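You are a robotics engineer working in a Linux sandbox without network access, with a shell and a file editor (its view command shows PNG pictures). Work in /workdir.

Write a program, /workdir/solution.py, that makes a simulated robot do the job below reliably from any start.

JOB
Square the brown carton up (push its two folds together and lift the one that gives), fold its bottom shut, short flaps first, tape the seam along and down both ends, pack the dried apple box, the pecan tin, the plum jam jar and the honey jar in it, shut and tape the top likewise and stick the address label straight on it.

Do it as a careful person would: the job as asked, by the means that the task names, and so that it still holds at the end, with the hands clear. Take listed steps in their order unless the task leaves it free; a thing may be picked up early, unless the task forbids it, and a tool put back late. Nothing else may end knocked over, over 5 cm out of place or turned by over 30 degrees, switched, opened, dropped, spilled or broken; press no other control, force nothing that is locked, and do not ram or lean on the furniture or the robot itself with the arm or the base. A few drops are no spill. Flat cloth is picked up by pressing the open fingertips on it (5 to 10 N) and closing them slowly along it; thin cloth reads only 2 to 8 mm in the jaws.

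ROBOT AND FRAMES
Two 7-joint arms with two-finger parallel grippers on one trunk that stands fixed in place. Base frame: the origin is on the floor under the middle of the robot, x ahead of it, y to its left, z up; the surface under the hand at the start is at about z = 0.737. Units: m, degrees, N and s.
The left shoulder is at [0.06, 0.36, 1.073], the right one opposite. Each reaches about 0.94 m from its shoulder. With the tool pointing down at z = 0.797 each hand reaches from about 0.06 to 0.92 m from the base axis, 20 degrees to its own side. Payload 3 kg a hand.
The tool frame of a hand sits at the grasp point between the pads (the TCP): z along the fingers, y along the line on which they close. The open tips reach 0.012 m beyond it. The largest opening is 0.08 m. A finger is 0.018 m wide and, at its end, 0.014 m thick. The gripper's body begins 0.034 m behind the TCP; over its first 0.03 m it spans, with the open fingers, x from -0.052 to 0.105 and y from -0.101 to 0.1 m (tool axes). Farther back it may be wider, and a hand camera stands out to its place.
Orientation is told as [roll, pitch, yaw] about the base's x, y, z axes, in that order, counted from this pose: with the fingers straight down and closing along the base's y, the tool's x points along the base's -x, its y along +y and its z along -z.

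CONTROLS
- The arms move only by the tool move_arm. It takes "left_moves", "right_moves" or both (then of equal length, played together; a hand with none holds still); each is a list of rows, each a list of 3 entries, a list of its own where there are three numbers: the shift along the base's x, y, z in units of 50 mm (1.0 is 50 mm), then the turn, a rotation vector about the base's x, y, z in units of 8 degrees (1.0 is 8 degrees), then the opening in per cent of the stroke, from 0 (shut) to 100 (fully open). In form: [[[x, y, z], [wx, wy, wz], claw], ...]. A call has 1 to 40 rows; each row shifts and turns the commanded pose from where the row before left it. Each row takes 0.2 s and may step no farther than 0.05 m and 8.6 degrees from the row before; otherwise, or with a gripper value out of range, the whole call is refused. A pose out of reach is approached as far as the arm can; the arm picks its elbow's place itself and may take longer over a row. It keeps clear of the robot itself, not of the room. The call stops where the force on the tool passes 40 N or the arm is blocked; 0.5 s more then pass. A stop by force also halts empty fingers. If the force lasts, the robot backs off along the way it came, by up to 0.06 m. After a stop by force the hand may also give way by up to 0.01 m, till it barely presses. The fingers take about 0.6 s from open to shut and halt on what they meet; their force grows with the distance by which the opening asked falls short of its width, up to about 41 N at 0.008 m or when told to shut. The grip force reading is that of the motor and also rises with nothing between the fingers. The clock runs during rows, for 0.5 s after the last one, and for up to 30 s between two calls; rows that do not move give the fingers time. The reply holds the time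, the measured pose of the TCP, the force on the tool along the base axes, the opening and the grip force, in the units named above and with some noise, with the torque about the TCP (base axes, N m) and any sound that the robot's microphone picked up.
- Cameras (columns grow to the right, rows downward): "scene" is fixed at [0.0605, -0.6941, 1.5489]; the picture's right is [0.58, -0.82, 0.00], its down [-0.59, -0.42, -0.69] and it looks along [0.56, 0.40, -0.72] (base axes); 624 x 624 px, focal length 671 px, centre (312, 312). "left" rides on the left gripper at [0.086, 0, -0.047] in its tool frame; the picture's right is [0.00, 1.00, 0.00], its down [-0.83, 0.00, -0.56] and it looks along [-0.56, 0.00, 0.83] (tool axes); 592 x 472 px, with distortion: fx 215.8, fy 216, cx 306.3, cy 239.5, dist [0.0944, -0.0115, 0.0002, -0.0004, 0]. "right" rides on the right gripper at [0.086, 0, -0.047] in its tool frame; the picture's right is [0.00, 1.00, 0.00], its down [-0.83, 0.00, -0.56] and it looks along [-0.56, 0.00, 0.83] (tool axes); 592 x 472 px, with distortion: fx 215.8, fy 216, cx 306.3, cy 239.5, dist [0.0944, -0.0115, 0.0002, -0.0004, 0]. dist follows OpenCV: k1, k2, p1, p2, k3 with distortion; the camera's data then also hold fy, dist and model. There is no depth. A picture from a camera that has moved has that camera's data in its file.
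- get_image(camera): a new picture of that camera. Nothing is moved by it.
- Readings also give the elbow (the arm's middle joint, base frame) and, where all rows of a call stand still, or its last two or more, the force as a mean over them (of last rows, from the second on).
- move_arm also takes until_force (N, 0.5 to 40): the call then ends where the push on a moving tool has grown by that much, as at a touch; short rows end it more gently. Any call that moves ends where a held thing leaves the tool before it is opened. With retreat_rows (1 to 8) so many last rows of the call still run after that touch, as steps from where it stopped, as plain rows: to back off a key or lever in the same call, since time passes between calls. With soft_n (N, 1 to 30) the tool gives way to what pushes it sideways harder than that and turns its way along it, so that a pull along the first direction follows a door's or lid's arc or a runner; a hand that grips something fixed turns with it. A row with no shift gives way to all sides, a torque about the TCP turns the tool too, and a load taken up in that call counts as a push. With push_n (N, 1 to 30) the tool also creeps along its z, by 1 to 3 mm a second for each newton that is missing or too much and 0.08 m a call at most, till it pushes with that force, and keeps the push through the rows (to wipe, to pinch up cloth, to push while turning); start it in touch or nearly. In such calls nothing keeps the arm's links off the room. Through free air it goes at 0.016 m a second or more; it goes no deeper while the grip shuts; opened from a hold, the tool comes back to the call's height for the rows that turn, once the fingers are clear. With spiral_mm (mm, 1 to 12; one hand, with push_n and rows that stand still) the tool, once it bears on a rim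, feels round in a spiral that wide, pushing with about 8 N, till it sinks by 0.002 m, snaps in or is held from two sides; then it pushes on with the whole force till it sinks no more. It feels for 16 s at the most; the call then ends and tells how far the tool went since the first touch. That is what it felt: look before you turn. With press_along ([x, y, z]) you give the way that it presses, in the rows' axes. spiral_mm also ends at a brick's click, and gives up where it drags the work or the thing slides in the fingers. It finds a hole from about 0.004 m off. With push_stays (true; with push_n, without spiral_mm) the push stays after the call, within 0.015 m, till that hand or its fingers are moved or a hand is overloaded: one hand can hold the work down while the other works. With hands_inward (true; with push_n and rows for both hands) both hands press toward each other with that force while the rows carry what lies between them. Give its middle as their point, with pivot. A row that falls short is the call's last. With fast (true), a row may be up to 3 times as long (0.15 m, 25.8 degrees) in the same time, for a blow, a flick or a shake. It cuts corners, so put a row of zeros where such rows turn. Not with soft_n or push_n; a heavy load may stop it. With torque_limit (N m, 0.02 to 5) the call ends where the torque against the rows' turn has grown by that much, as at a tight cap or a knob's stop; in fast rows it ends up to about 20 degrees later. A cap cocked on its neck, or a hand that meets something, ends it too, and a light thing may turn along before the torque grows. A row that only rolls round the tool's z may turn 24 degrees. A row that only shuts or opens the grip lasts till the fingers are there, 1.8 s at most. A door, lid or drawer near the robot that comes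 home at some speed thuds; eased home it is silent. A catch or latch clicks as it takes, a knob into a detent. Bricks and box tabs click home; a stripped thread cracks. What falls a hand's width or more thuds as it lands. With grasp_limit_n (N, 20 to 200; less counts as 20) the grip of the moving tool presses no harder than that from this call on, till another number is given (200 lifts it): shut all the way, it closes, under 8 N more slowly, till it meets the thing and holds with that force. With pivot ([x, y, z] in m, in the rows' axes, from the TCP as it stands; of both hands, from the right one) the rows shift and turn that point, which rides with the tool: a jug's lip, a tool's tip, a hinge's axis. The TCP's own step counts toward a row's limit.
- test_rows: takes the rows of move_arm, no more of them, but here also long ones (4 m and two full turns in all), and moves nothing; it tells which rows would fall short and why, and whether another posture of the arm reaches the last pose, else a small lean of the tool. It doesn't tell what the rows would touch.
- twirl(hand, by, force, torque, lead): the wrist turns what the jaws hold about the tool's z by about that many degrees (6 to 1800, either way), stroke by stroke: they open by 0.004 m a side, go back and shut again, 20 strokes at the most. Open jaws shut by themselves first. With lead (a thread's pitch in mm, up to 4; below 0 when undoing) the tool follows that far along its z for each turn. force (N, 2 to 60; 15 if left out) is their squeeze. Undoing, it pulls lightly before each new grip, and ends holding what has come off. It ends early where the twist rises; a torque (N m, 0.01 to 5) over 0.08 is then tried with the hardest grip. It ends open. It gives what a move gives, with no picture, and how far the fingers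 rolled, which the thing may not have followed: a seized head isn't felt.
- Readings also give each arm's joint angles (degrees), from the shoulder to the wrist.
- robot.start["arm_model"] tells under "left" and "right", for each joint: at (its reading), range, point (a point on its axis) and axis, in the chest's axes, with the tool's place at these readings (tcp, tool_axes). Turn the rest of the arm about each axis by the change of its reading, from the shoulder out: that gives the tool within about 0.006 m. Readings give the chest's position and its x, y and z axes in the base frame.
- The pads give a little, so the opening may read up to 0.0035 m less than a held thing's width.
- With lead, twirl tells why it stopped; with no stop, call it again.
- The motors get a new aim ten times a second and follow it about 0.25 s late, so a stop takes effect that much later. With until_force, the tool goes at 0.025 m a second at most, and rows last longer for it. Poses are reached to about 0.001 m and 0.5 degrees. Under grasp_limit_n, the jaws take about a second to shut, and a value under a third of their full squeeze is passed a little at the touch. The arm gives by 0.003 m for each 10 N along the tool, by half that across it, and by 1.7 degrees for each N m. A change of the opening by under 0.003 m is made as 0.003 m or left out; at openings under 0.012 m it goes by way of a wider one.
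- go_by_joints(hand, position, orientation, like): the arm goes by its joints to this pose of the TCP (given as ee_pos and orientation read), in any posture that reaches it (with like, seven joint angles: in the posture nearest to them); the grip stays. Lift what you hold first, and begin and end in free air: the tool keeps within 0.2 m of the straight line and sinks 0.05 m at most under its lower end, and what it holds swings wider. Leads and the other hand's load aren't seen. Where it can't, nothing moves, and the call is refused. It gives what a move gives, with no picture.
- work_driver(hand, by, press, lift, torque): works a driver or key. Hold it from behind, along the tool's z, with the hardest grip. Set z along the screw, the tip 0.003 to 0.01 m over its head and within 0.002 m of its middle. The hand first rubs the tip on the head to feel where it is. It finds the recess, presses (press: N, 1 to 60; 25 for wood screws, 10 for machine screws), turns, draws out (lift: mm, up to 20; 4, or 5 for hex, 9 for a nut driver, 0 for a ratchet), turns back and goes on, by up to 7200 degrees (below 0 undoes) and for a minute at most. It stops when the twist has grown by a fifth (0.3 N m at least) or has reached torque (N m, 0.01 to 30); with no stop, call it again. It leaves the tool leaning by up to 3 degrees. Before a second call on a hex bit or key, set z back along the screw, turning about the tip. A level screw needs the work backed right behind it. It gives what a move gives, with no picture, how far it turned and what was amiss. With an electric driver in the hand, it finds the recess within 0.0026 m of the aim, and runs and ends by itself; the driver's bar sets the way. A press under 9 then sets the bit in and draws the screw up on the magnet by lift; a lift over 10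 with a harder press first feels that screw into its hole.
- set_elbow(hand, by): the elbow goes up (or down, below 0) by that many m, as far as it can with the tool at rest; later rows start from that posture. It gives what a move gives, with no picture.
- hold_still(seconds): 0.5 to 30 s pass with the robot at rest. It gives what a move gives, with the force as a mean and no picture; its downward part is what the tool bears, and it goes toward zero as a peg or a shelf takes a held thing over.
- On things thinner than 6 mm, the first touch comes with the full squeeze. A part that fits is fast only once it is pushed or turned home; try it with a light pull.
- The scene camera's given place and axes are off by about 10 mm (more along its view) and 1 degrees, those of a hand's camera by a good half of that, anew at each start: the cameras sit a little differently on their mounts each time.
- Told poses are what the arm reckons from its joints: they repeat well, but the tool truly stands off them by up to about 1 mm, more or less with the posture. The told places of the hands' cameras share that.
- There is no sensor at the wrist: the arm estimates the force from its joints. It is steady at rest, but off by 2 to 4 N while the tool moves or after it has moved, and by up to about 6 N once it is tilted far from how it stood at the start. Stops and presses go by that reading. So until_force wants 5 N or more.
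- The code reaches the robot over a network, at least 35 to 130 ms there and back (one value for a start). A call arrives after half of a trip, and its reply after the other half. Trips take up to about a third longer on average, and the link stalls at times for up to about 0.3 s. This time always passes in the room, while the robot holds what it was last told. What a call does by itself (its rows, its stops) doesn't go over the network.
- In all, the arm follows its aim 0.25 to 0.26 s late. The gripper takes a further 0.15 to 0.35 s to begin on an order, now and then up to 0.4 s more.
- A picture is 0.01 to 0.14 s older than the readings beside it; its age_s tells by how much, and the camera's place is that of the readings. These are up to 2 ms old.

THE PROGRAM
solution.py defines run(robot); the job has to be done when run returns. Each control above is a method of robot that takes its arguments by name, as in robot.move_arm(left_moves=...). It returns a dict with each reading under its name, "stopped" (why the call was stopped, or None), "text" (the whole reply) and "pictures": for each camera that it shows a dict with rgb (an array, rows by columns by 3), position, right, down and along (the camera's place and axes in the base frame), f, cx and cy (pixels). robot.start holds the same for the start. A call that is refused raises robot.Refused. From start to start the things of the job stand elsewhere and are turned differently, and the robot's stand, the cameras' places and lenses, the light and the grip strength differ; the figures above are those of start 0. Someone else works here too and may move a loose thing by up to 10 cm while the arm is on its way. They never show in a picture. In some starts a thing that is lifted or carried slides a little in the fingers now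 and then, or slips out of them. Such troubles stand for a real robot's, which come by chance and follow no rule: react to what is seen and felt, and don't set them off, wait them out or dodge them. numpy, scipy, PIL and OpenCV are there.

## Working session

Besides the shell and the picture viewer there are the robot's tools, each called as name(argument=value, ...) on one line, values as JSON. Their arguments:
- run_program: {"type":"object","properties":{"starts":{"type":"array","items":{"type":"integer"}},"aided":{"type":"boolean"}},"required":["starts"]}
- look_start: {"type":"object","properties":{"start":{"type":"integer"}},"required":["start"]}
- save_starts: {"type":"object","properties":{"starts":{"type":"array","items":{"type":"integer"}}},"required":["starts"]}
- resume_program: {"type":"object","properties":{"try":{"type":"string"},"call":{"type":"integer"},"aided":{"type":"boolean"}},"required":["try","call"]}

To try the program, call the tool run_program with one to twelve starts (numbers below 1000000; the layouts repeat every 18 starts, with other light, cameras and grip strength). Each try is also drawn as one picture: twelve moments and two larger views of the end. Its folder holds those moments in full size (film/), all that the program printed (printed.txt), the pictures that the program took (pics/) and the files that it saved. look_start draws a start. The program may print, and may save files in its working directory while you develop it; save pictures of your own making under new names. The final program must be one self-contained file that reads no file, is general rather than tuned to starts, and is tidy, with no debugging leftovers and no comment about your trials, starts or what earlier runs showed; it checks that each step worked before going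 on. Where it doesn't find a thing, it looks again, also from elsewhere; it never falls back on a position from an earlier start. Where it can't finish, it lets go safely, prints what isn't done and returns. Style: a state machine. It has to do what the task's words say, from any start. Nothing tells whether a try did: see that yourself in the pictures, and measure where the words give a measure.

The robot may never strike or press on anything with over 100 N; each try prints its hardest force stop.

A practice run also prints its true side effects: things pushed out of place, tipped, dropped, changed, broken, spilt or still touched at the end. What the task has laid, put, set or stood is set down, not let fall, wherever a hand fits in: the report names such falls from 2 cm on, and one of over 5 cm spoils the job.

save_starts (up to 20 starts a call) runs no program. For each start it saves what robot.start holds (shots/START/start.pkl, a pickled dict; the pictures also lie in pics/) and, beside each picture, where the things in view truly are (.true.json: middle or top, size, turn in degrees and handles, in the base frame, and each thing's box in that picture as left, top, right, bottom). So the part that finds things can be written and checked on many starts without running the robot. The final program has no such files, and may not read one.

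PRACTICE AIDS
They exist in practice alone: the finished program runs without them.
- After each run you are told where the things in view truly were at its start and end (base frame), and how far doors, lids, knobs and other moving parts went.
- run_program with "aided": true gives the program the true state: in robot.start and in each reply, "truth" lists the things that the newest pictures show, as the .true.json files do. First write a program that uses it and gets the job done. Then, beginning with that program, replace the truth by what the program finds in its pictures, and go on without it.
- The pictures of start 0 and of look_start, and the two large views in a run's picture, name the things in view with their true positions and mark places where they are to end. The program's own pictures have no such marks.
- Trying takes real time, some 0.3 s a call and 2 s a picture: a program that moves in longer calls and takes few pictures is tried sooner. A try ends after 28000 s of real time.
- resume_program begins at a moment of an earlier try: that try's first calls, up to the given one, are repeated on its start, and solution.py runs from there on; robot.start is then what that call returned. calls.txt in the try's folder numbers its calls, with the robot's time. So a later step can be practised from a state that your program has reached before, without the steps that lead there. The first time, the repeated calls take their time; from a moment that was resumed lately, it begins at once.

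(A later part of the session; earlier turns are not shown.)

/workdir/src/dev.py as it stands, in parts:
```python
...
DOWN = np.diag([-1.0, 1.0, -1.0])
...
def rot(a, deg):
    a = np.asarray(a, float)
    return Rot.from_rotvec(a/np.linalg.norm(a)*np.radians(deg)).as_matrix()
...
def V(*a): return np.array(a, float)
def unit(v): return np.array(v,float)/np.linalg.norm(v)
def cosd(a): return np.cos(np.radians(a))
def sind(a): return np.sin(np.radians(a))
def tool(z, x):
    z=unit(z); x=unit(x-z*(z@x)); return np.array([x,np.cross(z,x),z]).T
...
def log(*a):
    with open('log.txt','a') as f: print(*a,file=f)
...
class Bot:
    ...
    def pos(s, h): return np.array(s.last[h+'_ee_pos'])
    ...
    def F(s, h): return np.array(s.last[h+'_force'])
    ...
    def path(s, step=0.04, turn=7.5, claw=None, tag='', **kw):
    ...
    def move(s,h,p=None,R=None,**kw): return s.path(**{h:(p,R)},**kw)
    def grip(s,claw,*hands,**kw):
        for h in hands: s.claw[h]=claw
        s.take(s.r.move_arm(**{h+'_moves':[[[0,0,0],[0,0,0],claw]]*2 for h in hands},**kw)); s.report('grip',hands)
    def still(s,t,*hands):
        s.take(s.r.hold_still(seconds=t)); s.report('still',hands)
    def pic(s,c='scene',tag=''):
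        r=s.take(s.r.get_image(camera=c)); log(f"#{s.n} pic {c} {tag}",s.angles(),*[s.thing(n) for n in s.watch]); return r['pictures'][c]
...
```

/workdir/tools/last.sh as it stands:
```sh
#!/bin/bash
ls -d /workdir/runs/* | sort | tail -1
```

View /workdir/view/a.png

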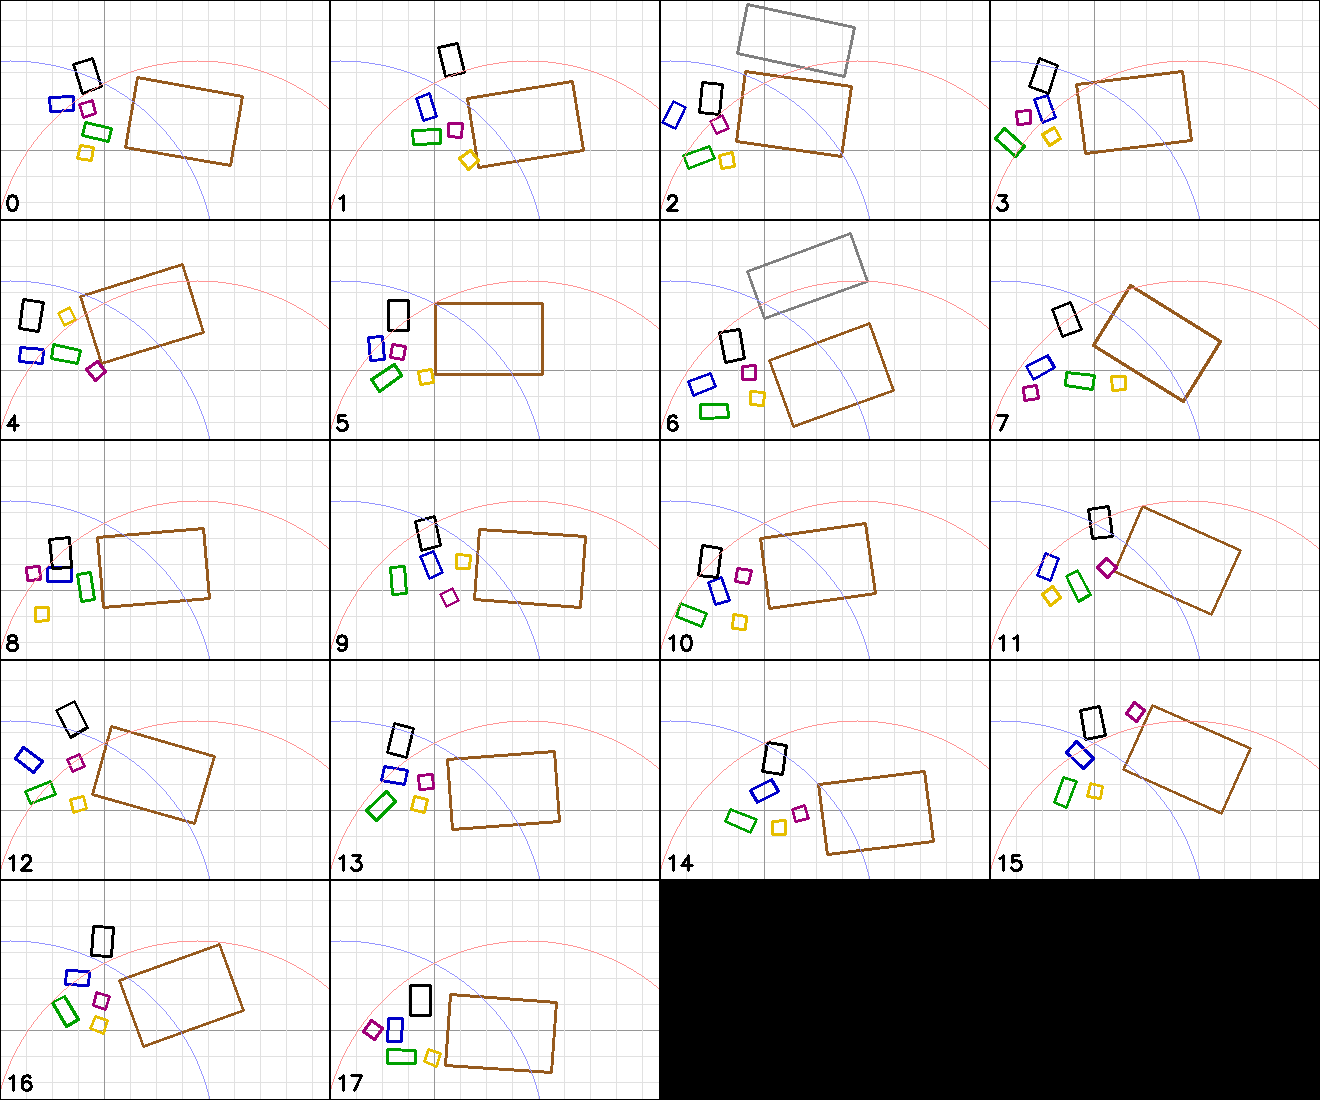

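```bash
cd /workdir && cat >> src/dev.py <<'EOF'
def carton(b):
    T=b.fresh; g=lambda n:V(*T['brown carton'+n]['centre'])
    if 'brown carton left wall' in T and 'brown carton right wall' in T:
        l,r=g(' left wall'),g(' right wall'); c=(l+r)/2; u=unit(r-l)
    else:
        t=T['brown carton inside']; c=V(*t['top']); u=V(cosd(t['yaw']),sind(t['yaw']),0)
    c[2]=0; log('carton',c,np.degrees(np.arctan2(u[1],u[0])).round(1)); return c,u
EOF
cat > exp/e9.py <<'EOF'
def run(robot):
    b=Bot(robot); b.verbose=True; b.pic()
    C,u=carton(b); C[2]=0.920; f=np.cross(Z,u)
    def at(s,r,a,lean):
        R=rot(f*s,lean)@tool(-Z,-f)
        P=C+s*u*(0.122-r*sind(a))+Z*(r*cosd(a)+0.002)+f*0.026+s*u*0.007*np.clip(3*cosd(a),-1,1)
        yy=R[:,1]*np.sign(R[:,1]@u*s)
        return (P+yy*0.047-R[:,2]*0.012,R)
    def go(r,aa,**k): b.path(right=[at(1,r,a,5) for a in aa],left=[at(-1,r,a,5) for a in aa],step=0.015,**k)
    log(at(1,0.05,0,5))
    b.claw=dict(left=100,right=100)
    go(0.12,(-10,)); go(0.06,(-12,))
    go(0.05,(10,25,40,55,70,85,100,112,125)); b.pic()
    go(0.05,(110,90,70,50,30)); go(0.12,(10,)); b.pic()
    b.move('left',V(0.5,0.05,1.1),DOWN)
    C,u=carton(b); C[2]=0.920; f=np.cross(Z,u)
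    g=C-f*0.087+Z*0.078; R=tool(-Z,-u)
    b.move('right',g+Z*0.05,R,claw=40); b.move('right',g,R,step=0.02); b.grip(0,'right')
    E=V(0.57,-0.26,0.92); tot=-np.degrees(np.arctan2(u[1],u[0]))
    b.path(right=[(C+(E-C)*t+rot(Z,tot*t)@(g-C),rot(Z,tot*t)@R) for t in np.linspace(0,1,20)])
    b.grip(40,'right'); b.move('right',b.pos('right')+Z*0.06); b.pic()
    C,u=carton(b); C[2]=0.924; f=np.cross(Z,u)
    def at(s,r,a):
        n=-s*f; R=tool(n*sind(55)-Z*cosd(55),Z)
        P=C+s*f*(0.087-r*sind(a)+0.002*cosd(a))+Z*(r*cosd(a)+0.002*sind(a))
        return (P-R@V(-0.009 if a>35 else 0.009,0,0.012),R)
    def go(r,aa,**k): b.path(right=[at(-1,r,a) for a in aa],left=[at(1,r,a) for a in aa],step=0.015,**k)
    b.path(right=(at(-1,0.1,-25)[0]+Z*0.05,DOWN),claw=100)
    b.path(right=at(-1,0.1,-25),left=at(1,0.1,-25),claw=100); go(0.06,(-10,)); b.pic()
    for a in (10,20,30,45,60,75,90,100): go(0.05,(a,),tag=str(a))
    b.pic()
    go(0.05,(80,60,40,20)); b.pic()
EOF
cat src/dev.py exp/e9.py > solution.py
```

```text
(no output)
```

resume_program(try="019_start0", call=68, aided=true)

```text
start 0: the program ran to its end; ended at 166 s after 31 calls; force stops 7, the hardest at 57 N; side effects: pp carton back bottom is still touched; pp carton front bottom is still touched; picture: runs/022_start0/film.png
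truly, at the start (base frame, m): brown carton middle [0.626, -0.223, 0.739], turned -100.0 degrees; dried apple box middle [0.572, 0.027, 0.754], turned -103.0 degrees; brown carton inside top [0.582, -0.215, 0.826], turned -100.0 degrees; pecan tin middle [0.679, 0.162, 0.752], turned -87.0 degrees; plum jam jar middle [0.661, 0.063, 0.766], turned 106.0 degrees; honey jar middle [0.492, 0.071, 0.766], turned 81.0 degrees; address label middle [0.788, 0.063, 0.812], turned -72.0 degrees; brown carton back wall middle [0.596, -0.39, 0.749], turned to 178.0 degrees (shut 90.0, open 0.0); brown carton back bottom flap middle [0.503, -0.374, 0.749], turned to 0.0 degrees (shut 90.0, open 0.0); brown carton right wall middle [0.59, -0.425, 0.742], turned to 2.0 degrees (shut 90.0, open 0.0); brown carton right bottom flap middle [0.501, -0.409, 0.742], turned to -0.0 degrees (shut 90.0, open 0.0); brown carton back top flap middle [0.688, -0.407, 0.749], turned to 0.0 degrees (shut 90.0, open 0.0); brown carton front bottom flap middle [0.533, -0.207, 0.739], turned to 0.0 degrees (shut 90.0, open 0.0); brown carton left wall middle [0.632, -0.189, 0.746], turned to 2.0 degrees (shut 90.0, open 0.0); brown carton right top flap middle [0.678, -0.441, 0.742], turned to -0.0 degrees (shut 90.0, open 0.0); brown carton left bottom flap middle [0.543, -0.173, 0.746], turned to 0.0 degrees (shut 90.0, open 0.0)
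truly, at the end (base frame, m): brown carton middle [0.574, -0.351, 0.874], turned -1.0 degrees; dried apple box middle [0.572, 0.028, 0.754], turned -104.0 degrees; brown carton inside top [0.575, -0.264, 0.918], turned -1.0 degrees; pecan tin middle [0.679, 0.162, 0.752], turned -87.0 degrees; plum jam jar middle [0.661, 0.063, 0.766], turned 106.0 degrees; honey jar middle [0.492, 0.071, 0.766], turned 81.0 degrees; address label middle [0.788, 0.063, 0.812], turned -72.0 degrees; brown carton front bottom flap middle [0.574, -0.347, 0.967], turned to 5.0 degrees (shut 90.0, open 0.0); brown carton back bottom flap middle [0.576, -0.181, 0.967], turned to 4.9 degrees (shut 90.0, open 0.0); brown carton back wall middle [0.577, -0.177, 0.874], turned to 90.1 degrees (shut 90.0, open 0.0); brown carton right bottom flap middle [0.659, -0.265, 0.94], turned to 62.4 degrees (shut 90.0, open 0.0); brown carton left bottom flap middle [0.492, -0.262, 0.94], turned to 63.3 degrees (shut 90.0, open 0.0); brown carton right wall middle [0.697, -0.266, 0.874], turned to 89.9 degrees (shut 90.0, open 0.0); brown carton back top flap middle [0.577, -0.178, 0.78], turned to 1.0 degrees (shut 90.0, open 0.0); brown carton front top flap middle [0.574, -0.35, 0.78], turned to 0.9 degrees (shut 90.0, open 0.0); brown carton left wall middle [0.453, -0.262, 0.874], turned to 89.9 degrees (shut 90.0, open 0.0)
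truly, parts that move: brown carton back wall turns from 90 (shut) to 0 (open) degrees: 178 at the start, 90.1 to 178 on the way, 90.1 at the end; brown carton back bottom flap turns from 90 (shut) to 0 (open) degrees: 0 at the start, -1.1 to 5.1 on the way, 4.9 at the end; brown carton right wall turns from 90 (shut) to 0 (open) degrees: 2 at the start, 2 to 89.9 on the way, 89.9 at the end; brown carton right bottom flap turns from 90 (shut) to 0 (open) degrees: -0 at the start, -0 to 122.5 on the way, 62.4 at the end; brown carton back top flap turns from 90 (shut) to 0 (open) degrees: 0 at the start, 0 to 1.5 on the way, 1 at the end; brown carton front bottom flap turns from 90 (shut) to 0 (open) degrees: 0 at the start, -0.4 to 5.1 on the way, 5 at the end; brown carton left wall turns from 90 (shut) to 0 (open) degrees: 2 at the start, 2 to 89.9 on the way, 89.9 at the end; brown carton right top flap turns from 90 (shut) to 0 (open) degrees: -0 at the start, -0 to -0 on the way, 0 at the end
```

```bash
cd /workdir && cat $(tools/last.sh)/log.txt | cut -c1-330
```

```text
#1 pic scene  bbf=-1 lbf=1 ltf=1 lw=89 rbf=1 rw=89 carton:[0.498, -0.29, 0.874] y-93 t90
carton [ 0.5845 -0.296   0.    ] -93.0
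(array([ 0.6011, -0.474 ,  0.9799]), array([[-0.9986,  0.053 ,  0.0046],
       [ 0.0532,  0.9948,  0.087 ],
       [-0.    ,  0.0872, -0.9962]]))
#2  L 621,-101,1048 o-5,0,-3 F0.7,-0.5,0.6 w80.1 e1/0 | R 598,-495,1049 o5,0,-3 F-0.3,-1.2,-1.9 w80.1 e2/0  bbf=-1 lbf=1 ltf=1 lw=89 rbf=1 rw=89 carton:[0.498, -0.29, 0.874] y-93 t90
#3  L 620,-107,989 o-5,0,-3 F-0.6,0.3,1.5 w80.1 e1/0 | R 601,-487,988 o5,-0,-3 F-0.4,0.4,-1.2 w80.1 e1/0  bbf=-1 lbf=1 ltf=1 lw=89 rbf=1 rw=89 carton:[0.498, -0.29, 0.874] y-93 t90
#4  L 617,-177,904 o-5,-0,-3 F-0.3,-1.7,4.6 w80.1 e3/0 | R 604,-417,903 o5,-0,-3 F-1.1,0.3,4.5 w80.1 e3/0  bbf=-1 lbf=124 ltf=1 lw=89 rbf=122 rw=89 carton:[0.498, -0.29, 0.874] y-93 t90
#5 pic scene  bbf=-1 lbf=124 ltf=1 lw=89 rbf=122 rw=89 carton:[0.498, -0.29, 0.874] y-93 t90
#6  L 619,-144,970 o-5,0,-3 F0.2,-0.7,0.8 w80.1 e3/0 | R 602,-451,972 o5,0,-3 F-0.8,0.3,-2.0 w80.1 e3/0  bbf=-1 lbf=63 ltf=1 lw=89 rbf=62 rw=89 carton:[0.498, -0.29, 0.874] y-93 t90
#7  L 619,-142,1048 o-5,0,-3 F-0.1,-1.0,-0.2 w80.1 e1/0 | R 602,-452,1048 o5,0,-3 F-1.3,0.2,-1.3 w80.1 e1/0  bbf=-1 lbf=63 ltf=1 lw=89 rbf=62 rw=89 carton:[0.498, -0.29, 0.874] y-93 t90
#8 pic scene  bbf=-1 lbf=63 ltf=1 lw=89 rbf=62 rw=89 carton:[0.498, -0.29, 0.874] y-93 t90
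#9  L 501,49,1100 o-0,-0,-0 F-1.0,0.2,1.0 w80.1 e1/0  bbf=-1 lbf=63 lw=89 rbf=62 rw=89 carton:[0.498, -0.29, 0.874] y-93 t90
carton [ 0.585  -0.2955  0.    ] -93.3
#10  R 498,-291,1047 o-0,-0,-93 F-1.7,-1.7,-1.8 w31.6 e1/0  bbf=-1 ftf=1 lbf=63 ltf=1 lw=89 rbf=62 rw=89 carton:[0.498, -0.29, 0.874] y-93 t90
#11  R 498,-291,999 o0,0,-93 F-0.6,-0.8,-1.3 w31.6 e1/0  bbf=-1 ftf=1 lbf=63 lw=89 rbf=62 rw=89 carton:[0.498, -0.29, 0.874] y-93 t90
#12 grip R 498,-291,999 o0,0,-93 F-0.9,-0.8,-1.1 w3.4  bbf=-1 ftf=1 lbf=63 lw=89 rbf=62 rw=89 carton:[0.498, -0.29, 0.874] y-93 t90
#13  R 570,-347,999 o0,0,0 F-0.8,-1.7,0.8 w3.4 e1/0  bbf=-1 lbf=63 ltf=1 lw=87 rbf=62 rw=87 carton:[0.569, -0.347, 0.874] y0 t90
#14 grip R 570,-347,998 o0,-0,0 F-0.5,-1.5,-1.0 w32.2  bbf=-1 lbf=63 ltf=1 lw=87 rbf=62 rw=87 carton:[0.569, -0.347, 0.874] y0 t90
#15  R 570,-347,1057 o0,-0,-0 F-0.5,0.9,-3.0 w32.2 e0/0  bbf=-1 lbf=63 ltf=1 lw=87 rbf=62 rw=87 carton:[0.569, -0.347, 0.874] y0 t90
#16 pic scene  bbf=-1 lbf=63 ltf=1 lw=87 rbf=62 rw=87 carton:[0.569, -0.347, 0.874] y0 t90
carton [ 0.572 -0.26   0.   ] 0.0
#17  R 572,-406,1063 o0,-0,0 F0.0,-1.1,-0.8 w80.1 e1/0  bbf=-1 lbf=63 ltf=1 lw=87 rbf=62 rw=87 carton:[0.569, -0.347, 0.874] y0 t90
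#18  L 572,-113,1012 o1,55,91 F-0.8,-1.4,-0.2 w80.1 e1/0 | R 572,-406,1013 o-0,55,-90 F2.2,0.5,-0.9 w80.1 e0/0  bbf=-1 lbf=63 lw=87 rbf=62 rw=87 carton:[0.569, -0.347, 0.874] y0 t90
#19  L 572,-146,982 o-0,55,90 F-0.1,-1.8,0.0 w80.1 e1/0 | R 573,-373,982 o-0,55,-90 F1.3,-0.1,-1.7 w80.1 e1/1  bbf=-1 lbf=63 lw=87 rbf=62 rw=87 carton:[0.569, -0.347, 0.874] y0 t90
#20 pic scene  bbf=-1 lbf=63 lw=87 rbf=62 rw=87 carton:[0.569, -0.347, 0.874] y0 t90
#21 10 L 574,-161,973 o-0,55,89 F-0.3,4.9,0.4 w80.1 e4/0 | R 572,-359,973 o1,55,-90 F0.0,-7.7,-1.2 w80.1 e4/0  bbf=5 fbf=5 lbf=63 lw=89 rbf=62 rw=89 carton:[0.575, -0.347, 0.874] y0 t90
#22 20 L 577,-162,972 o0,55,90 F-0.4,26.7,2.5 w80.1 e12/0 | R 573,-359,973 o-0,54,-90 F-2.0,-29.9,1.9 w80.1 e13/1  bbf=5 fbf=5 ftf=1 lbf=63 lw=89 rbf=62 rw=89 carton:[0.575, -0.348, 0.874] y0 t90
#23 30 L 580,-162,971 o0,55,90 F-0.7,-0.3,0.6 w80.1 e21/0 | R 573,-361,972 o-0,54,-90 F2.3,-3.5,0.0 w80.1 e22/1 stopped in row 2 (right hand): the force on the tool passed its limit at 57 N (the readings are from after the stop); the commanded pose is now the measured one bbf=4 fbf=4 ftf=1 lbf=63 lw=89 rbf=62 rw=89 carton:[0.575
#24 45 L 585,-163,973 o-0,54,90 F-0.7,2.5,-0.3 w80.1 e42/1 | R 573,-361,976 o0,54,-90 F3.3,-5.2,-1.1 w80.1 e43/1 stopped in row 3 (right hand): the force on the tool passed its limit at 53 N (the readings are from after the stop); the commanded pose is now the measured one bbf=4 btf=1 fbf=5 lbf=63 lw=89 rbf=62 rw=89 carton:[0.57
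#25 60 L 590,-163,971 o-1,54,89 F-0.1,2.8,0.2 w80.1 e51/1 | R 574,-361,975 o0,53,-90 F0.9,-4.6,-0.6 w80.1 e52/2 stopped in row 3 (right hand): the force on the tool passed its limit at 53 N (the readings are from after the stop); the commanded pose is now the measured one bbf=5 btf=1 fbf=4 lbf=63 lw=89 rbf=62 rw=89 carton:[0.574
#26 75 L 597,-156,965 o-1,53,89 F0.3,12.7,1.6 w80.1 e66/2 | R 574,-355,969 o1,53,-90 F2.4,-12.3,-0.1 w80.1 e53/2 stopped in row 3 (left hand): the force on the tool passed its limit at 50 N (the readings are from after the stop); the commanded pose is now the measured one bbf=5 btf=1 fbf=5 ftf=1 lbf=63 lw=89 rbf=62 rw=89 carton:
#27 90 L 595,-164,957 o-1,53,88 F0.3,3.6,0.7 w80.1 e61/2 | R 574,-364,965 o1,53,-90 F0.3,-5.5,-0.8 w80.1 e67/2 stopped in row 3 (left hand): the force on the tool passed its limit at 49 N (the readings are from after the stop); the commanded pose is now the measured one bbf=4 btf=1 fbf=5 lbf=63 lw=89 rbf=62 rw=89 carton:[0.573, 
#28 100 L 597,-163,949 o-1,53,88 F0.5,4.9,0.0 w80.1 e62/2 | R 575,-365,957 o1,52,-90 F0.7,-6.0,-0.8 w80.1 e68/3 stopped in row 3 (right hand): the force on the tool passed its limit at 49 N (the readings are from after the stop); the commanded pose is now the measured one bbf=4 fbf=5 ftf=1 lbf=63 lw=89 rbf=62 rw=89 carton:[0.573
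#29 pic scene  bbf=4 fbf=5 ftf=1 lbf=63 lw=89 rbf=62 rw=89 carton:[0.573, -0.352, 0.874] y-1 t90
#30  L 598,-163,950 o-2,53,88 F-1.1,3.8,0.8 w80.1 e35/2 | R 575,-364,957 o1,52,-90 F0.7,-7.0,-1.0 w80.1 e23/3 stopped in row 3 (right hand): the force on the tool passed its limit at 55 N (the readings are from after the stop); the commanded pose is now the measured one bbf=4 btf=1 fbf=5 lbf=63 lw=89 rbf=62 rw=89 carton:[0.573, 
#31 pic scene  bbf=4 btf=1 fbf=5 lbf=63 lw=89 rbf=62 rw=89 carton:[0.573, -0.351, 0.874] y-1 t90
```

```bash
cd /workdir
cat > exp/e10.py <<'EOF'
def run(robot):
    b=Bot(robot); b.verbose=True; b.pic()
    C,u=carton(b); C[2]=0.924; f=np.cross(Z,u)
    def hold(h,lean):
        R=rot(u,lean)@tool(-Z,f); return (C-f*0.026+Z*(h-0.002+0.009*sind(lean))-R[:,2]*0.012,R)
    def at(s,r,a,lean=55):
        n=-s*f; R=tool(n*sind(lean)-Z*cosd(lean),Z)
        P=C+s*f*(0.087-r*sind(a)+0.002*cosd(a))+Z*(r*cosd(a)+0.002*sind(a))
        N=s*f*cosd(a)+Z*sind(a)
        return (P-R[:,2]*0.012+N*0.009*abs(N@R[:,0]),R)
    b.path(right=hold(0.13,0),left=(at(1,0.1,-40,80)[0]+Z*0.03,at(1,0.1,-40,80)[1]),claw=100); b.pic('right')
    b.path(right=hold(0.05,0),step=0.02); b.pic('right')
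    b.path(right=hold(-0.005,0),step=0.01)
    b.path(right=[hold(-0.005,l) for l in (10,20,30)]); b.pic()
    b.path(left=at(1,0.06,-10,80))
    for a in (15,30,45,55): b.path(left=at(1,0.055,a,80),step=0.01,tag=str(a))
    b.pic('left'); b.pic()
    b.move('right',b.pos('right')-b.R('right')[:,2]*0.12,step=0.02)
    b.path(left=[at(1,0.055,70,65),at(1,0.055,80,55),at(1,0.055,90,50)],step=0.01); b.pic()
    b.path(right=(at(-1,0.11,-40,70)[0]+Z*0.04,at(-1,0.1,-40,70)[1])); b.path(right=at(-1,0.07,-35,70))
    for aa in ((-15,0),(15,30),(45,60),(75,90)): b.path(right=[at(-1,0.055,a,min(70,110-a*0.65)) for a in aa],step=0.015,tag=str(aa))
    b.pic()
    def go(r,aa,**k): b.path(right=[at(-1,r,a,50) for a in aa],left=[at(1,r,a,50) for a in aa],step=0.015,**k)
    go(0.055,(98,)); b.still(20,*H)
    go(0.055,(80,60,40,25)); b.pic()
EOF
cat src/dev.py exp/e10.py > solution.py
```

```text
(no output)
```

resume_program(try="022_start0", call=84, aided=true)

```text
start 0: the program ran to its end; ended at 202 s after 29 calls; force stops 6, the hardest at 60 N; side effects: pp carton is still touched; pp carton back is still touched; pp carton front bottom is still touched; picture: runs/023_start0/film.png
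truly, at the start (base frame, m): brown carton middle [0.626, -0.223, 0.739], turned -100.0 degrees; dried apple box middle [0.572, 0.027, 0.754], turned -103.0 degrees; brown carton inside top [0.582, -0.215, 0.826], turned -100.0 degrees; pecan tin middle [0.679, 0.162, 0.752], turned -87.0 degrees; plum jam jar middle [0.661, 0.063, 0.766], turned 106.0 degrees; honey jar middle [0.492, 0.071, 0.766], turned 81.0 degrees; address label middle [0.788, 0.063, 0.812], turned -72.0 degrees; brown carton back wall middle [0.596, -0.39, 0.749], turned to 178.0 degrees (shut 90.0, open 0.0); brown carton back bottom flap middle [0.503, -0.374, 0.749], turned to 0.0 degrees (shut 90.0, open 0.0); brown carton right wall middle [0.59, -0.425, 0.742], turned to 2.0 degrees (shut 90.0, open 0.0); brown carton right bottom flap middle [0.501, -0.409, 0.742], turned to -0.0 degrees (shut 90.0, open 0.0); brown carton back top flap middle [0.688, -0.407, 0.749], turned to 0.0 degrees (shut 90.0, open 0.0); brown carton front bottom flap middle [0.533, -0.207, 0.739], turned to 0.0 degrees (shut 90.0, open 0.0); brown carton left wall middle [0.632, -0.189, 0.746], turned to 2.0 degrees (shut 90.0, open 0.0); brown carton right top flap middle [0.678, -0.441, 0.742], turned to -0.0 degrees (shut 90.0, open 0.0); brown carton left bottom flap middle [0.543, -0.173, 0.746], turned to 0.0 degrees (shut 90.0, open 0.0)
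truly, at the end (base frame, m): brown carton middle [0.556, -0.353, 0.914], turned -2.0 degrees; dried apple box middle [0.572, 0.028, 0.754], turned -104.0 degrees; honey jar middle [0.492, 0.071, 0.766], turned 81.0 degrees; brown carton back bottom flap middle [0.571, -0.16, 0.959], turned to -1.6 degrees (shut 90.0, open 0.0); brown carton front bottom flap middle [0.556, -0.329, 1.005], turned to -1.6 degrees (shut 90.0, open 0.0); brown carton back wall middle [0.57, -0.186, 0.868], turned to 93.3 degrees (shut 90.0, open 0.0); brown carton right bottom flap middle [0.647, -0.252, 0.955], turned to 62.1 degrees (shut 90.0, open 0.0); brown carton left bottom flap middle [0.48, -0.251, 0.956], turned to 62.8 degrees (shut 90.0, open 0.0); brown carton front top flap middle [0.555, -0.376, 0.824], turned to 1.3 degrees (shut 90.0, open 0.0); brown carton back top flap middle [0.569, -0.212, 0.778], turned to 2.2 degrees (shut 90.0, open 0.0); brown carton left wall middle [0.441, -0.265, 0.891], turned to 86.7 degrees (shut 90.0, open 0.0); brown carton left top flap middle [0.441, -0.289, 0.805], turned to 0.9 degrees (shut 90.0, open 0.0); red tape gun middle [0.575, -0.623, 0.766], turned -23.0 degrees; leaflet middle [0.899, -0.431, 0.87], turned -90.0 degrees
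truly, parts that move: brown carton back wall turns from 90 (shut) to 0 (open) degrees: 178 at the start, 90.1 to 178 on the way, 93.3 at the end; brown carton back bottom flap turns from 90 (shut) to 0 (open) degrees: 0 at the start, -1.6 to 7.2 on the way, -1.6 at the end; brown carton right wall turns from 90 (shut) to 0 (open) degrees: 2 at the start, 2 to 89.9 on the way, 86.7 at the end; brown carton right bottom flap turns from 90 (shut) to 0 (open) degrees: -0 at the start, -0 to 122.5 on the way, 62.1 at the end; brown carton back top flap turns from 90 (shut) to 0 (open) degrees: 0 at the start, -0.2 to 5.5 on the way, 2.2 at the end; brown carton front bottom flap turns from 90 (shut) to 0 (open) degrees: 0 at the start, -9.6 to 5 on the way, -1.6 at the end; brown carton left wall turns from 90 (shut) to 0 (open) degrees: 2 at the start, 2 to 89.9 on the way, 86.7 at the end; brown carton right top flap turns from 90 (shut) to 0 (open) degrees: -0 at the start, -0 to 0.1 on the way, 0.1 at the end
```

```bash
cd /workdir && cat $(tools/last.sh)/log.txt | cut -c1-330
```

```text
#1 pic scene  bbf=-1 lbf=63 ltf=1 lw=87 rbf=62 rw=87 carton:[0.569, -0.347, 0.874] y0 t90
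carton [ 0.572 -0.26   0.   ] 0.0
#2  L 574,-90,1027 o1,80,91 F-0.7,-3.5,-1.2 w80.1 e2/0 | R 572,-286,1064 o0,-0,-90 F-0.4,-3.9,-1.1 w80.1 e1/0  bbf=-1 lbf=63 lw=87 rbf=62 rw=87 carton:[0.569, -0.347, 0.874] y0 t90
#3 pic right  bbf=-1 lbf=63 lw=87 rbf=62 rw=87 carton:[0.569, -0.347, 0.874] y0 t90
#4  R 572,-286,984 o0,0,-90 F-0.5,-1.2,-1.1 w80.1 e1/0  bbf=-1 lbf=63 lw=87 rbf=62 rw=87 carton:[0.569, -0.347, 0.874] y0 t90
#5 pic right  bbf=-1 lbf=63 lw=87 rbf=62 rw=87 carton:[0.569, -0.347, 0.874] y0 t90
#6  R 573,-286,930 o0,0,-90 F-2.0,0.2,5.0 w79.8 e2/0  bbf=-1 lbf=93 lw=87 rbf=92 rw=87 carton:[0.568, -0.347, 0.874] y0 t90
#7  R 572,-292,934 o0,29,-90 F0.2,-0.4,2.1 w80.1 e2/1  bbf=-1 fbf=-9 lbf=96 lw=87 rbf=96 rw=87 carton:[0.568, -0.359, 0.873] y0 t85
#8 pic scene  bbf=-1 fbf=-9 lbf=96 lw=87 rbf=96 rw=87 carton:[0.568, -0.359, 0.873] y0 t85
#9  L 572,-146,984 o-2,80,89 F-0.2,-1.7,-1.2 w80.1 e1/0  bbf=-1 fbf=-9 ftf=1 lbf=97 lw=87 rbf=97 rw=87 carton:[0.568, -0.36, 0.873] y0 t85
#10 15 L 572,-171,981 o-0,80,90 F-1.6,-2.4,-2.0 w80.1 e2/0  bbf=-1 fbf=-8 ftf=1 lbf=97 lw=87 rbf=97 rw=87 carton:[0.568, -0.36, 0.873] y0 t85
#11 30 L 572,-184,976 o2,80,92 F-0.3,-0.6,0.6 w80.1 e0/0  bbf=2 fbf=-7 ftf=2 lbf=97 lw=87 rbf=97 rw=87 carton:[0.568, -0.362, 0.873] y0 t85
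#12 45 L 572,-194,969 o-2,80,88 F1.2,1.9,1.6 w79.8 e1/0  bbf=6 fbf=-1 ftf=8 lbf=96 lw=87 rbf=96 rw=87 carton:[0.568, -0.372, 0.872] y0 t86
#13 55 L 573,-201,965 o-1,80,89 F0.2,1.6,1.8 w80.1 e1/0  bbf=7 ftf=9 lbf=95 lw=87 rbf=95 rw=87 carton:[0.568, -0.38, 0.872] y0 t88
#14 pic left  bbf=7 ftf=9 lbf=95 lw=87 rbf=95 rw=87 carton:[0.568, -0.38, 0.872] y0 t88
#15 pic scene  bbf=7 ftf=9 lbf=95 ltf=1 lw=87 rbf=95 rw=87 carton:[0.568, -0.38, 0.872] y0 t88
#16  R 571,-350,1036 o-0,30,-90 F-0.3,-0.4,-2.9 w80.1 e2/0  bbf=1 ftf=2 lbf=63 ltf=1 lw=87 rbf=62 rw=87 carton:[0.568, -0.398, 0.874] y0 t90
#17  L 572,-219,940 o0,50,91 F-1.0,-2.0,-0.7 w80.1 e0/0  bbf=1 ftf=2 lbf=63 ltf=1 lw=88 rbf=62 rw=88 carton:[0.568, -0.409, 0.874] y0 t90
#18 pic scene  bbf=1 lbf=63 ltf=1 lw=88 rbf=62 rw=88 carton:[0.568, -0.409, 0.874] y0 t90
#19  R 573,-437,1046 o0,70,-90 F2.7,-0.5,0.0 w80.1 e1/0  bbf=1 lbf=63 ltf=1 lw=88 rbf=62 rw=88 carton:[0.568, -0.409, 0.874] y0 t90
#20  R 571,-410,980 o0,70,-90 F1.4,-10.1,1.5 w80.1 e4/0  bbf=4 fbf=5 ftf=1 lbf=63 lw=89 rbf=62 rw=89 carton:[0.571, -0.412, 0.902] y0 t100
#21 (-15, 0) R 572,-394,982 o0,70,-90 F0.8,-3.3,-1.1 w80.1 e30/0 stopped in row 5 (right hand): the force on the tool passed its limit at 44 N (the readings are from after the stop); the commanded pose is now the measured one bbf=1 btf=3 fbf=4 ftf=1 lbf=63 lw=89 rbf=62 rw=89 carton:[0.569, -0.398, 0.91] y0 t104
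#22 (15, 30) R 573,-373,987 o0,69,-90 F3.5,-4.6,0.9 w80.1 e41/1 stopped in row 5 (right hand): the force on the tool passed its limit at 51 N (the readings are from after the stop); the commanded pose is now the measured one bbf=3 btf=2 fbf=2 ftf=1 lbf=63 lw=89 rbf=62 rw=89 carton:[0.568, -0.382, 0.921] y0 t109
#23 (45, 60) R 574,-358,984 o1,69,-89 F1.2,-7.1,0.4 w80.1 e48/2 stopped in row 4 (right hand): the force on the tool passed its limit at 56 N (the readings are from after the stop); the commanded pose is now the measured one bbf=3 btf=2 fbf=1 ftf=1 lbf=63 lw=89 rbf=62 rw=89 carton:[0.567, -0.365, 0.925] y-1 t111
#24 (75, 90) R 575,-345,970 o1,65,-90 F0.6,-5.4,2.6 w80.1 e53/13 stopped in row 5 (right hand): the force on the tool passed its limit at 46 N (the readings are from after the stop); the commanded pose is now the measured one bbf=2 btf=5 fbf=1 ftf=1 lbf=63 lw=89 rbf=62 rw=89 carton:[0.569, -0.348, 0.93] y-1 t114
#25 pic scene  bbf=2 btf=5 fbf=1 ftf=1 lbf=63 lw=89 rbf=62 rw=89 carton:[0.569, -0.348, 0.93] y-1 t114
#26  L 601,-154,915 o-1,46,88 F-0.3,3.7,-1.3 w80.1 e74/4 | R 575,-352,962 o1,59,-91 F0.3,-5.9,0.3 w80.1 e59/9 stopped in row 4 (left hand): the force on the tool passed its limit at 60 N (the readings are from after the stop); the commanded pose is now the measured one bbf=-1 btf=3 fbf=-1 ftf=1 lbf=62 lw=86 rbf=62 rw=86 carton:[
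#27 still L 600,-155,913 o-1,46,88 F-0.3,3.9,-1.9 w80.1 | R 576,-352,963 o1,59,-91 F-0.4,-6.1,-1.3 w80.1  bbf=-1 btf=3 fbf=-1 ftf=1 lbf=62 lw=86 rbf=62 rw=86 carton:[0.557, -0.35, 0.922] y-1 t109
#28  L 598,-157,918 o-2,46,87 F-2.4,6.4,2.0 w79.8 e75/4 | R 576,-355,963 o1,56,-90 F2.0,-7.5,0.0 w80.1 e27/6 stopped in row 4 (left hand): the force on the tool passed its limit at 55 N (the readings are from after the stop); the commanded pose is now the measured one bbf=-1 btf=2 fbf=-1 ftf=1 lbf=62 lw=86 rbf=62 rw=86 carton:[0
#29 pic scene  bbf=-1 btf=2 fbf=-1 ftf=1 lbf=62 lw=86 rbf=62 rw=86 carton:[0.556, -0.352, 0.914] y-2 t105
```

```bash
cd /workdir
cat > exp/e11.py <<'EOF'
def run(robot):
    b=Bot(robot); b.verbose=True; b.pic()
    C,u=carton(b); C[2]=0.920; f=np.cross(Z,u)
    def at(s,r,a,lean):
        R=rot(f*s,lean)@tool(-Z,-f)
        P=C+s*u*(0.122-r*sind(a))+Z*(r*cosd(a)+0.002)+f*0.026+s*u*0.007*np.clip(3*cosd(a),-1,1)
        yy=R[:,1]*np.sign(R[:,1]@u*s)
        return (P+yy*0.047-R[:,2]*0.012,R)
    def go(r,aa,**k): b.path(right=[at(1,r,a,5) for a in aa],left=[at(-1,r,a,5) for a in aa],step=0.015,**k)
    for t in (3,10,30,30):
        b.still(t,*H)
        go(0.05,(110,90,70,50)); b.still(5,*H)
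        go(0.05,(70,90,110,125))
    for i in range(3):
        go(0.05,(110,90,70,50,70,90,110,125,110,90,70,50)); go(0.05,(70,90,110,125))
    go(0.05,(110,90,70,50)); b.still(30,*H)
EOF
cat src/dev.py exp/e11.py > solution.py
```

```text
(no output)
```

resume_program(try="022_start0", call=72, aided=true)

```text
start 0: the program ran to its end; ended at 298 s after 25 calls; force stops 0; side effects: none; picture: runs/024_start0/film.png
truly, at the start (base frame, m): brown carton middle [0.626, -0.223, 0.739], turned -100.0 degrees; dried apple box middle [0.572, 0.027, 0.754], turned -103.0 degrees; brown carton inside top [0.582, -0.215, 0.826], turned -100.0 degrees; pecan tin middle [0.679, 0.162, 0.752], turned -87.0 degrees; plum jam jar middle [0.661, 0.063, 0.766], turned 106.0 degrees; honey jar middle [0.492, 0.071, 0.766], turned 81.0 degrees; address label middle [0.788, 0.063, 0.812], turned -72.0 degrees; brown carton back wall middle [0.596, -0.39, 0.749], turned to 178.0 degrees (shut 90.0, open 0.0); brown carton back bottom flap middle [0.503, -0.374, 0.749], turned to 0.0 degrees (shut 90.0, open 0.0); brown carton right wall middle [0.59, -0.425, 0.742], turned to 2.0 degrees (shut 90.0, open 0.0); brown carton right bottom flap middle [0.501, -0.409, 0.742], turned to -0.0 degrees (shut 90.0, open 0.0); brown carton back top flap middle [0.688, -0.407, 0.749], turned to 0.0 degrees (shut 90.0, open 0.0); brown carton front bottom flap middle [0.533, -0.207, 0.739], turned to 0.0 degrees (shut 90.0, open 0.0); brown carton left wall middle [0.632, -0.189, 0.746], turned to 2.0 degrees (shut 90.0, open 0.0); brown carton right top flap middle [0.678, -0.441, 0.742], turned to -0.0 degrees (shut 90.0, open 0.0); brown carton left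 bottom flap middle [0.543, -0.173, 0.746], turned to 0.0 degrees (shut 90.0, open 0.0)
truly, at the end (base frame, m): brown carton middle [0.5, -0.287, 0.874], turned -93.0 degrees; dried apple box middle [0.572, 0.028, 0.754], turned -104.0 degrees; brown carton inside top [0.586, -0.292, 0.918], turned -93.0 degrees; pecan tin middle [0.679, 0.162, 0.752], turned -87.0 degrees; plum jam jar middle [0.661, 0.063, 0.766], turned 106.0 degrees; honey jar middle [0.492, 0.071, 0.766], turned 81.0 degrees; address label middle [0.788, 0.063, 0.812], turned -72.0 degrees; brown carton left bottom flap middle [0.589, -0.215, 0.93], turned to 76.6 degrees (shut 90.0, open 0.0); brown carton right bottom flap middle [0.584, -0.375, 0.931], turned to 75.4 degrees (shut 90.0, open 0.0); brown carton left wall middle [0.593, -0.173, 0.874], turned to 87.8 degrees (shut 90.0, open 0.0); brown carton right wall middle [0.58, -0.416, 0.874], turned to 87.8 degrees (shut 90.0, open 0.0); brown carton back bottom flap middle [0.674, -0.302, 0.968], turned to -1.1 degrees (shut 90.0, open 0.0); brown carton back wall middle [0.673, -0.302, 0.874], turned to 92.2 degrees (shut 90.0, open 0.0); brown carton front bottom flap middle [0.499, -0.287, 0.968], turned to -0.7 degrees (shut 90.0, open 0.0); brown carton left top flap middle [0.593, -0.174, 0.784], turned to 1.1 degrees (shut 90.0, open 0.0); brown carton right top flap middle [0.58, -0.416, 0.784], turned to 0.0 degrees (shut 90.0, open 0.0)
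truly, parts that move: brown carton back wall turns from 90 (shut) to 0 (open) degrees: 178 at the start, 90.4 to 178 on the way, 92.2 at the end; brown carton back bottom flap turns from 90 (shut) to 0 (open) degrees: 0 at the start, -1.1 to 0 on the way, -1.1 at the end; brown carton right wall turns from 90 (shut) to 0 (open) degrees: 2 at the start, 2 to 89.6 on the way, 87.8 at the end; brown carton right bottom flap turns from 90 (shut) to 0 (open) degrees: -0 at the start, -0 to 125.3 on the way, 75.4 at the end; brown carton back top flap turns from 90 (shut) to 0 (open) degrees: 0 at the start, 0 to 0 on the way, 0 at the end; brown carton front bottom flap turns from 90 (shut) to 0 (open) degrees: 0 at the start, -0.7 to 0.2 on the way, -0.7 at the end; brown carton left wall turns from 90 (shut) to 0 (open) degrees: 2 at the start, 2 to 89.6 on the way, 87.8 at the end; brown carton right top flap turns from 90 (shut) to 0 (open) degrees: -0 at the start, -0 to -0 on the way, 0 at the end
```

```bash
cd /workdir && cat $(tools/last.sh)/log.txt | sed 's/ w80.1//g; s/ o-*5,-*0,-3//g; s/carton.*//'
```

```text
#1 pic scene  bbf=-1 lbf=124 ltf=1 lw=89 rbf=122 rw=89 

#2 still L 617,-177,904 F0.1,-2.2,3.7 | R 604,-418,903 F-0.8,0.1,3.8  bbf=-1 lbf=124 ltf=1 lw=89 rbf=122 rw=89 
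#3  L 620,-158,959 o-5,0,-4 F-0.1,-0.3,0.3 e3/0 | R 602,-437,960 o5,0,-4 F-0.6,1.3,-1.9 e2/0  bbf=-1 lbf=71 ltf=1 lw=89 rbf=70 rw=89 
#4 still L 620,-158,960 o-5,0,-4 F-0.3,-0.4,0.4 | R 602,-437,960 o4,0,-4 F-0.5,1.2,-1.7  bbf=-1 lbf=71 ltf=1 lw=89 rbf=70 rw=89 
#5  L 618,-177,903 o-5,-0,-4 F0.5,-2.5,5.3 e2/0 | R 603,-419,902 F-1.2,-1.0,1.4 e1/0  bbf=-1 lbf=124 ltf=1 lw=89 rbf=123 rw=89 
#6 still L 618,-177,902 o-5,-0,-4 F1.1,-2.6,4.8 | R 603,-419,902 F-0.5,-0.8,1.0  bbf=-1 lbf=125 ltf=1 lw=89 rbf=124 rw=89 
#7  L 619,-158,961 F-0.2,-1.4,0.4 e1/0 | R 602,-437,961 o5,0,-4 F0.3,0.0,-0.7 e2/0  bbf=-1 lbf=75 ltf=1 lw=89 rbf=74 rw=89 
#8 still L 619,-158,961 F-0.3,-1.2,0.3 | R 602,-437,961 o5,0,-4 F0.3,-0.1,-0.5  bbf=-1 lbf=75 ltf=1 lw=89 rbf=74 rw=89 
#9  L 617,-177,902 F0.5,-1.8,4.0 e1/0 | R 603,-418,902 F-1.2,0.9,4.0 e2/0  bbf=-1 lbf=125 ltf=1 lw=89 rbf=123 rw=89 
#10 still L 618,-176,902 F0.4,-3.3,2.8 | R 603,-418,902 F-1.6,1.3,3.3  bbf=-1 lbf=126 ltf=1 lw=89 rbf=124 rw=89 
#11  L 619,-159,961 o-5,0,-4 F-0.6,-0.8,0.8 e1/0 | R 602,-438,961 o5,-0,-4 F0.2,-1.4,-4.3 e2/0  bbf=-1 lbf=76 ltf=1 lw=89 rbf=74 rw=89 
#12 still L 619,-159,962 o-5,0,-4 F-0.4,-1.1,0.5 | R 602,-437,961 o5,-0,-4 F0.1,-1.4,-4.2  bbf=-1 lbf=76 ltf=1 lw=89 rbf=74 rw=89 
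#13  L 618,-177,903 o-6,-0,-4 F-2.0,-0.5,1.9 e2/1 | R 602,-419,902 F0.2,-2.3,2.3 e1/0  bbf=-1 lbf=124 ltf=1 lw=89 rbf=124 rw=89 
#14 still L 618,-177,903 o-6,-0,-4 F-1.5,-1.1,1.6 | R 602,-419,902 F0.7,-2.1,1.7  bbf=-1 lbf=125 ltf=1 lw=89 rbf=124 rw=89 
#15  L 619,-159,961 o-4,0,-3 F-0.8,-1.4,0.9 e1/1 | R 602,-436,960 F-0.1,-2.5,-2.2 e2/0  bbf=-1 lbf=76 ltf=1 lw=88 rbf=75 rw=88 
#16 still L 619,-159,961 o-4,0,-3 F-0.8,-1.1,1.2 | R 602,-436,960 F-0.3,-2.5,-1.8  bbf=-1 lbf=76 ltf=1 lw=88 rbf=75 rw=88 
#17  L 618,-176,902 F0.1,-0.6,4.5 e1/0 | R 603,-419,902 o5,0,-4 F0.0,0.9,2.8 e1/0  bbf=-1 lbf=126 ltf=1 lw=88 rbf=124 rw=88 
#18  L 620,-159,961 o-5,0,-4 F0.3,-1.3,-0.4 e2/0 | R 602,-437,961 o5,0,-4 F1.1,0.5,-2.2 e1/0  bbf=-1 lbf=76 ltf=1 lw=88 rbf=75 rw=88 
#19  L 618,-177,902 o-5,-0,-4 F-1.5,-1.0,2.9 e1/0 | R 603,-418,902 F0.9,-0.3,4.6 e2/1  bbf=-1 lbf=124 ltf=1 lw=87 rbf=124 rw=87 
#20  L 620,-158,961 o-5,0,-4 F-0.5,-0.4,0.2 e2/0 | R 602,-437,961 o5,0,-4 F-0.9,-0.9,-3.1 e2/0  bbf=-1 lbf=76 ltf=1 lw=87 rbf=75 rw=87 
#21  L 617,-177,902 o-5,-0,-4 F0.8,-1.9,2.7 e2/0 | R 602,-419,902 o5,0,-4 F-0.7,0.3,3.4 e1/0  bbf=-1 lbf=124 ltf=1 lw=87 rbf=125 rw=87 
#22  L 620,-158,961 o-5,0,-4 F0.0,-0.4,0.6 e2/0 | R 602,-437,961 F0.4,-1.6,-3.4 e1/0  bbf=-1 lbf=76 ltf=1 lw=87 rbf=75 rw=87 
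#23  L 618,-177,902 F-0.6,-1.5,2.9 e2/0 | R 603,-418,902 o5,0,-4 F-0.4,2.6,2.8 e2/0  bbf=-1 lbf=124 ltf=1 lw=87 rbf=125 rw=87 
#24  L 619,-158,961 o-5,0,-4 F-0.2,-0.1,0.6 e1/0 | R 601,-437,962 o5,0,-4 F1.2,1.4,-2.2 e1/0  bbf=-1 lbf=76 ltf=1 lw=87 rbf=75 rw=87 
#25 still L 619,-158,961 o-5,0,-4 F-0.3,-0.1,0.5 | R 601,-436,962 o5,0,-4 F0.9,1.7,-2.2  bbf=-1 lbf=76 ltf=1 lw=87 rbf=75 rw=87 
```

```bash
cd /workdir
tail -1 runs/024_start0/calls.txt; cat > exp/e12.py <<'EOF'
def run(robot):
    b=Bot(robot); b.verbose=True
    b.path(**{h:(b.pos(h)+Z*0.1,None) for h in H})
    b.move('left',V(0.5,0.05,1.1),DOWN); b.pic()
    C,u=carton(b); C[2]=0.920; f=np.cross(Z,u)
    g=C-f*0.087+Z*0.078; R=tool(-Z,-u)
    b.move('right',g+Z*0.05,R,claw=40); b.move('right',g,R,step=0.02); b.grip(0,'right')
    E=V(0.57,-0.26,0.92); tot=-np.degrees(np.arctan2(u[1],u[0]))
    b.path(right=[(C+(E-C)*t+rot(Z,tot*t)@(g-C),rot(Z,tot*t)@R) for t in np.linspace(0,1,20)])
    b.grip(40,'right'); b.move('right',b.pos('right')+Z*0.06); b.pic()
    C,u=carton(b); C[2]=0.924; f=np.cross(Z,u)
    def at(s,r,a,lean=55):
        n=-s*f; R=tool(n*sind(lean)-Z*cosd(lean),Z)
        P=C+s*f*(0.087-r*sind(a)+0.002*cosd(a))+Z*(r*cosd(a)+0.002*sind(a))
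        N=s*f*cosd(a)+Z*sind(a)
        return (P-R[:,2]*0.012+N*0.009*abs(N@R[:,0]),R)
    def go(r,aa,**k): b.path(right=[at(-1,r,a) for a in aa],left=[at(1,r,a) for a in aa],step=0.015,**k)
    def sh(s,r,a):
        R=tool(-Z,f)
        P=C+s*u*(0.122-r*sind(a))+Z*(r*cosd(a)-0.002)-f*0.026+s*u*0.007*np.clip(3*cosd(a),-1,1)
        return (P+s*u*0.047-R[:,2]*0.012,R)
    b.path(right=(at(-1,0.1,-25)[0]+Z*0.05,DOWN),claw=100)
    for over in (0,131,137,143):
        if over:
            for s in (1,-1):
                b.path(right=sh(s,0.15,20)); b.path(right=[sh(s,0.05,a) for a in (60,90,110,over)],step=0.015); b.still(15,'right')
                b.path(right=[sh(s,0.05,a) for a in (110,90,60)]+[sh(s,0.15,20)],step=0.015)
            b.pic(); C,u=carton(b); C[2]=0.924; f=np.cross(Z,u)
        b.path(right=at(-1,0.12,-25),left=at(1,0.12,-25),claw=100); go(0.07,(-10,))
        for a in (10,15,20,25,30,35,40):
            go(0.07,(a,),tag=str(a))
            if abs(b.F('left')[1])>25: b.still(5,*H); break
        else: break
        go(0.07,(-10,)); b.path(right=at(-1,0.15,-25),left=at(1,0.2,-50))
    b.pic()
EOF
cat src/dev.py exp/e12.py > solution.py
```

```text
97 297.8 s hold_still
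```

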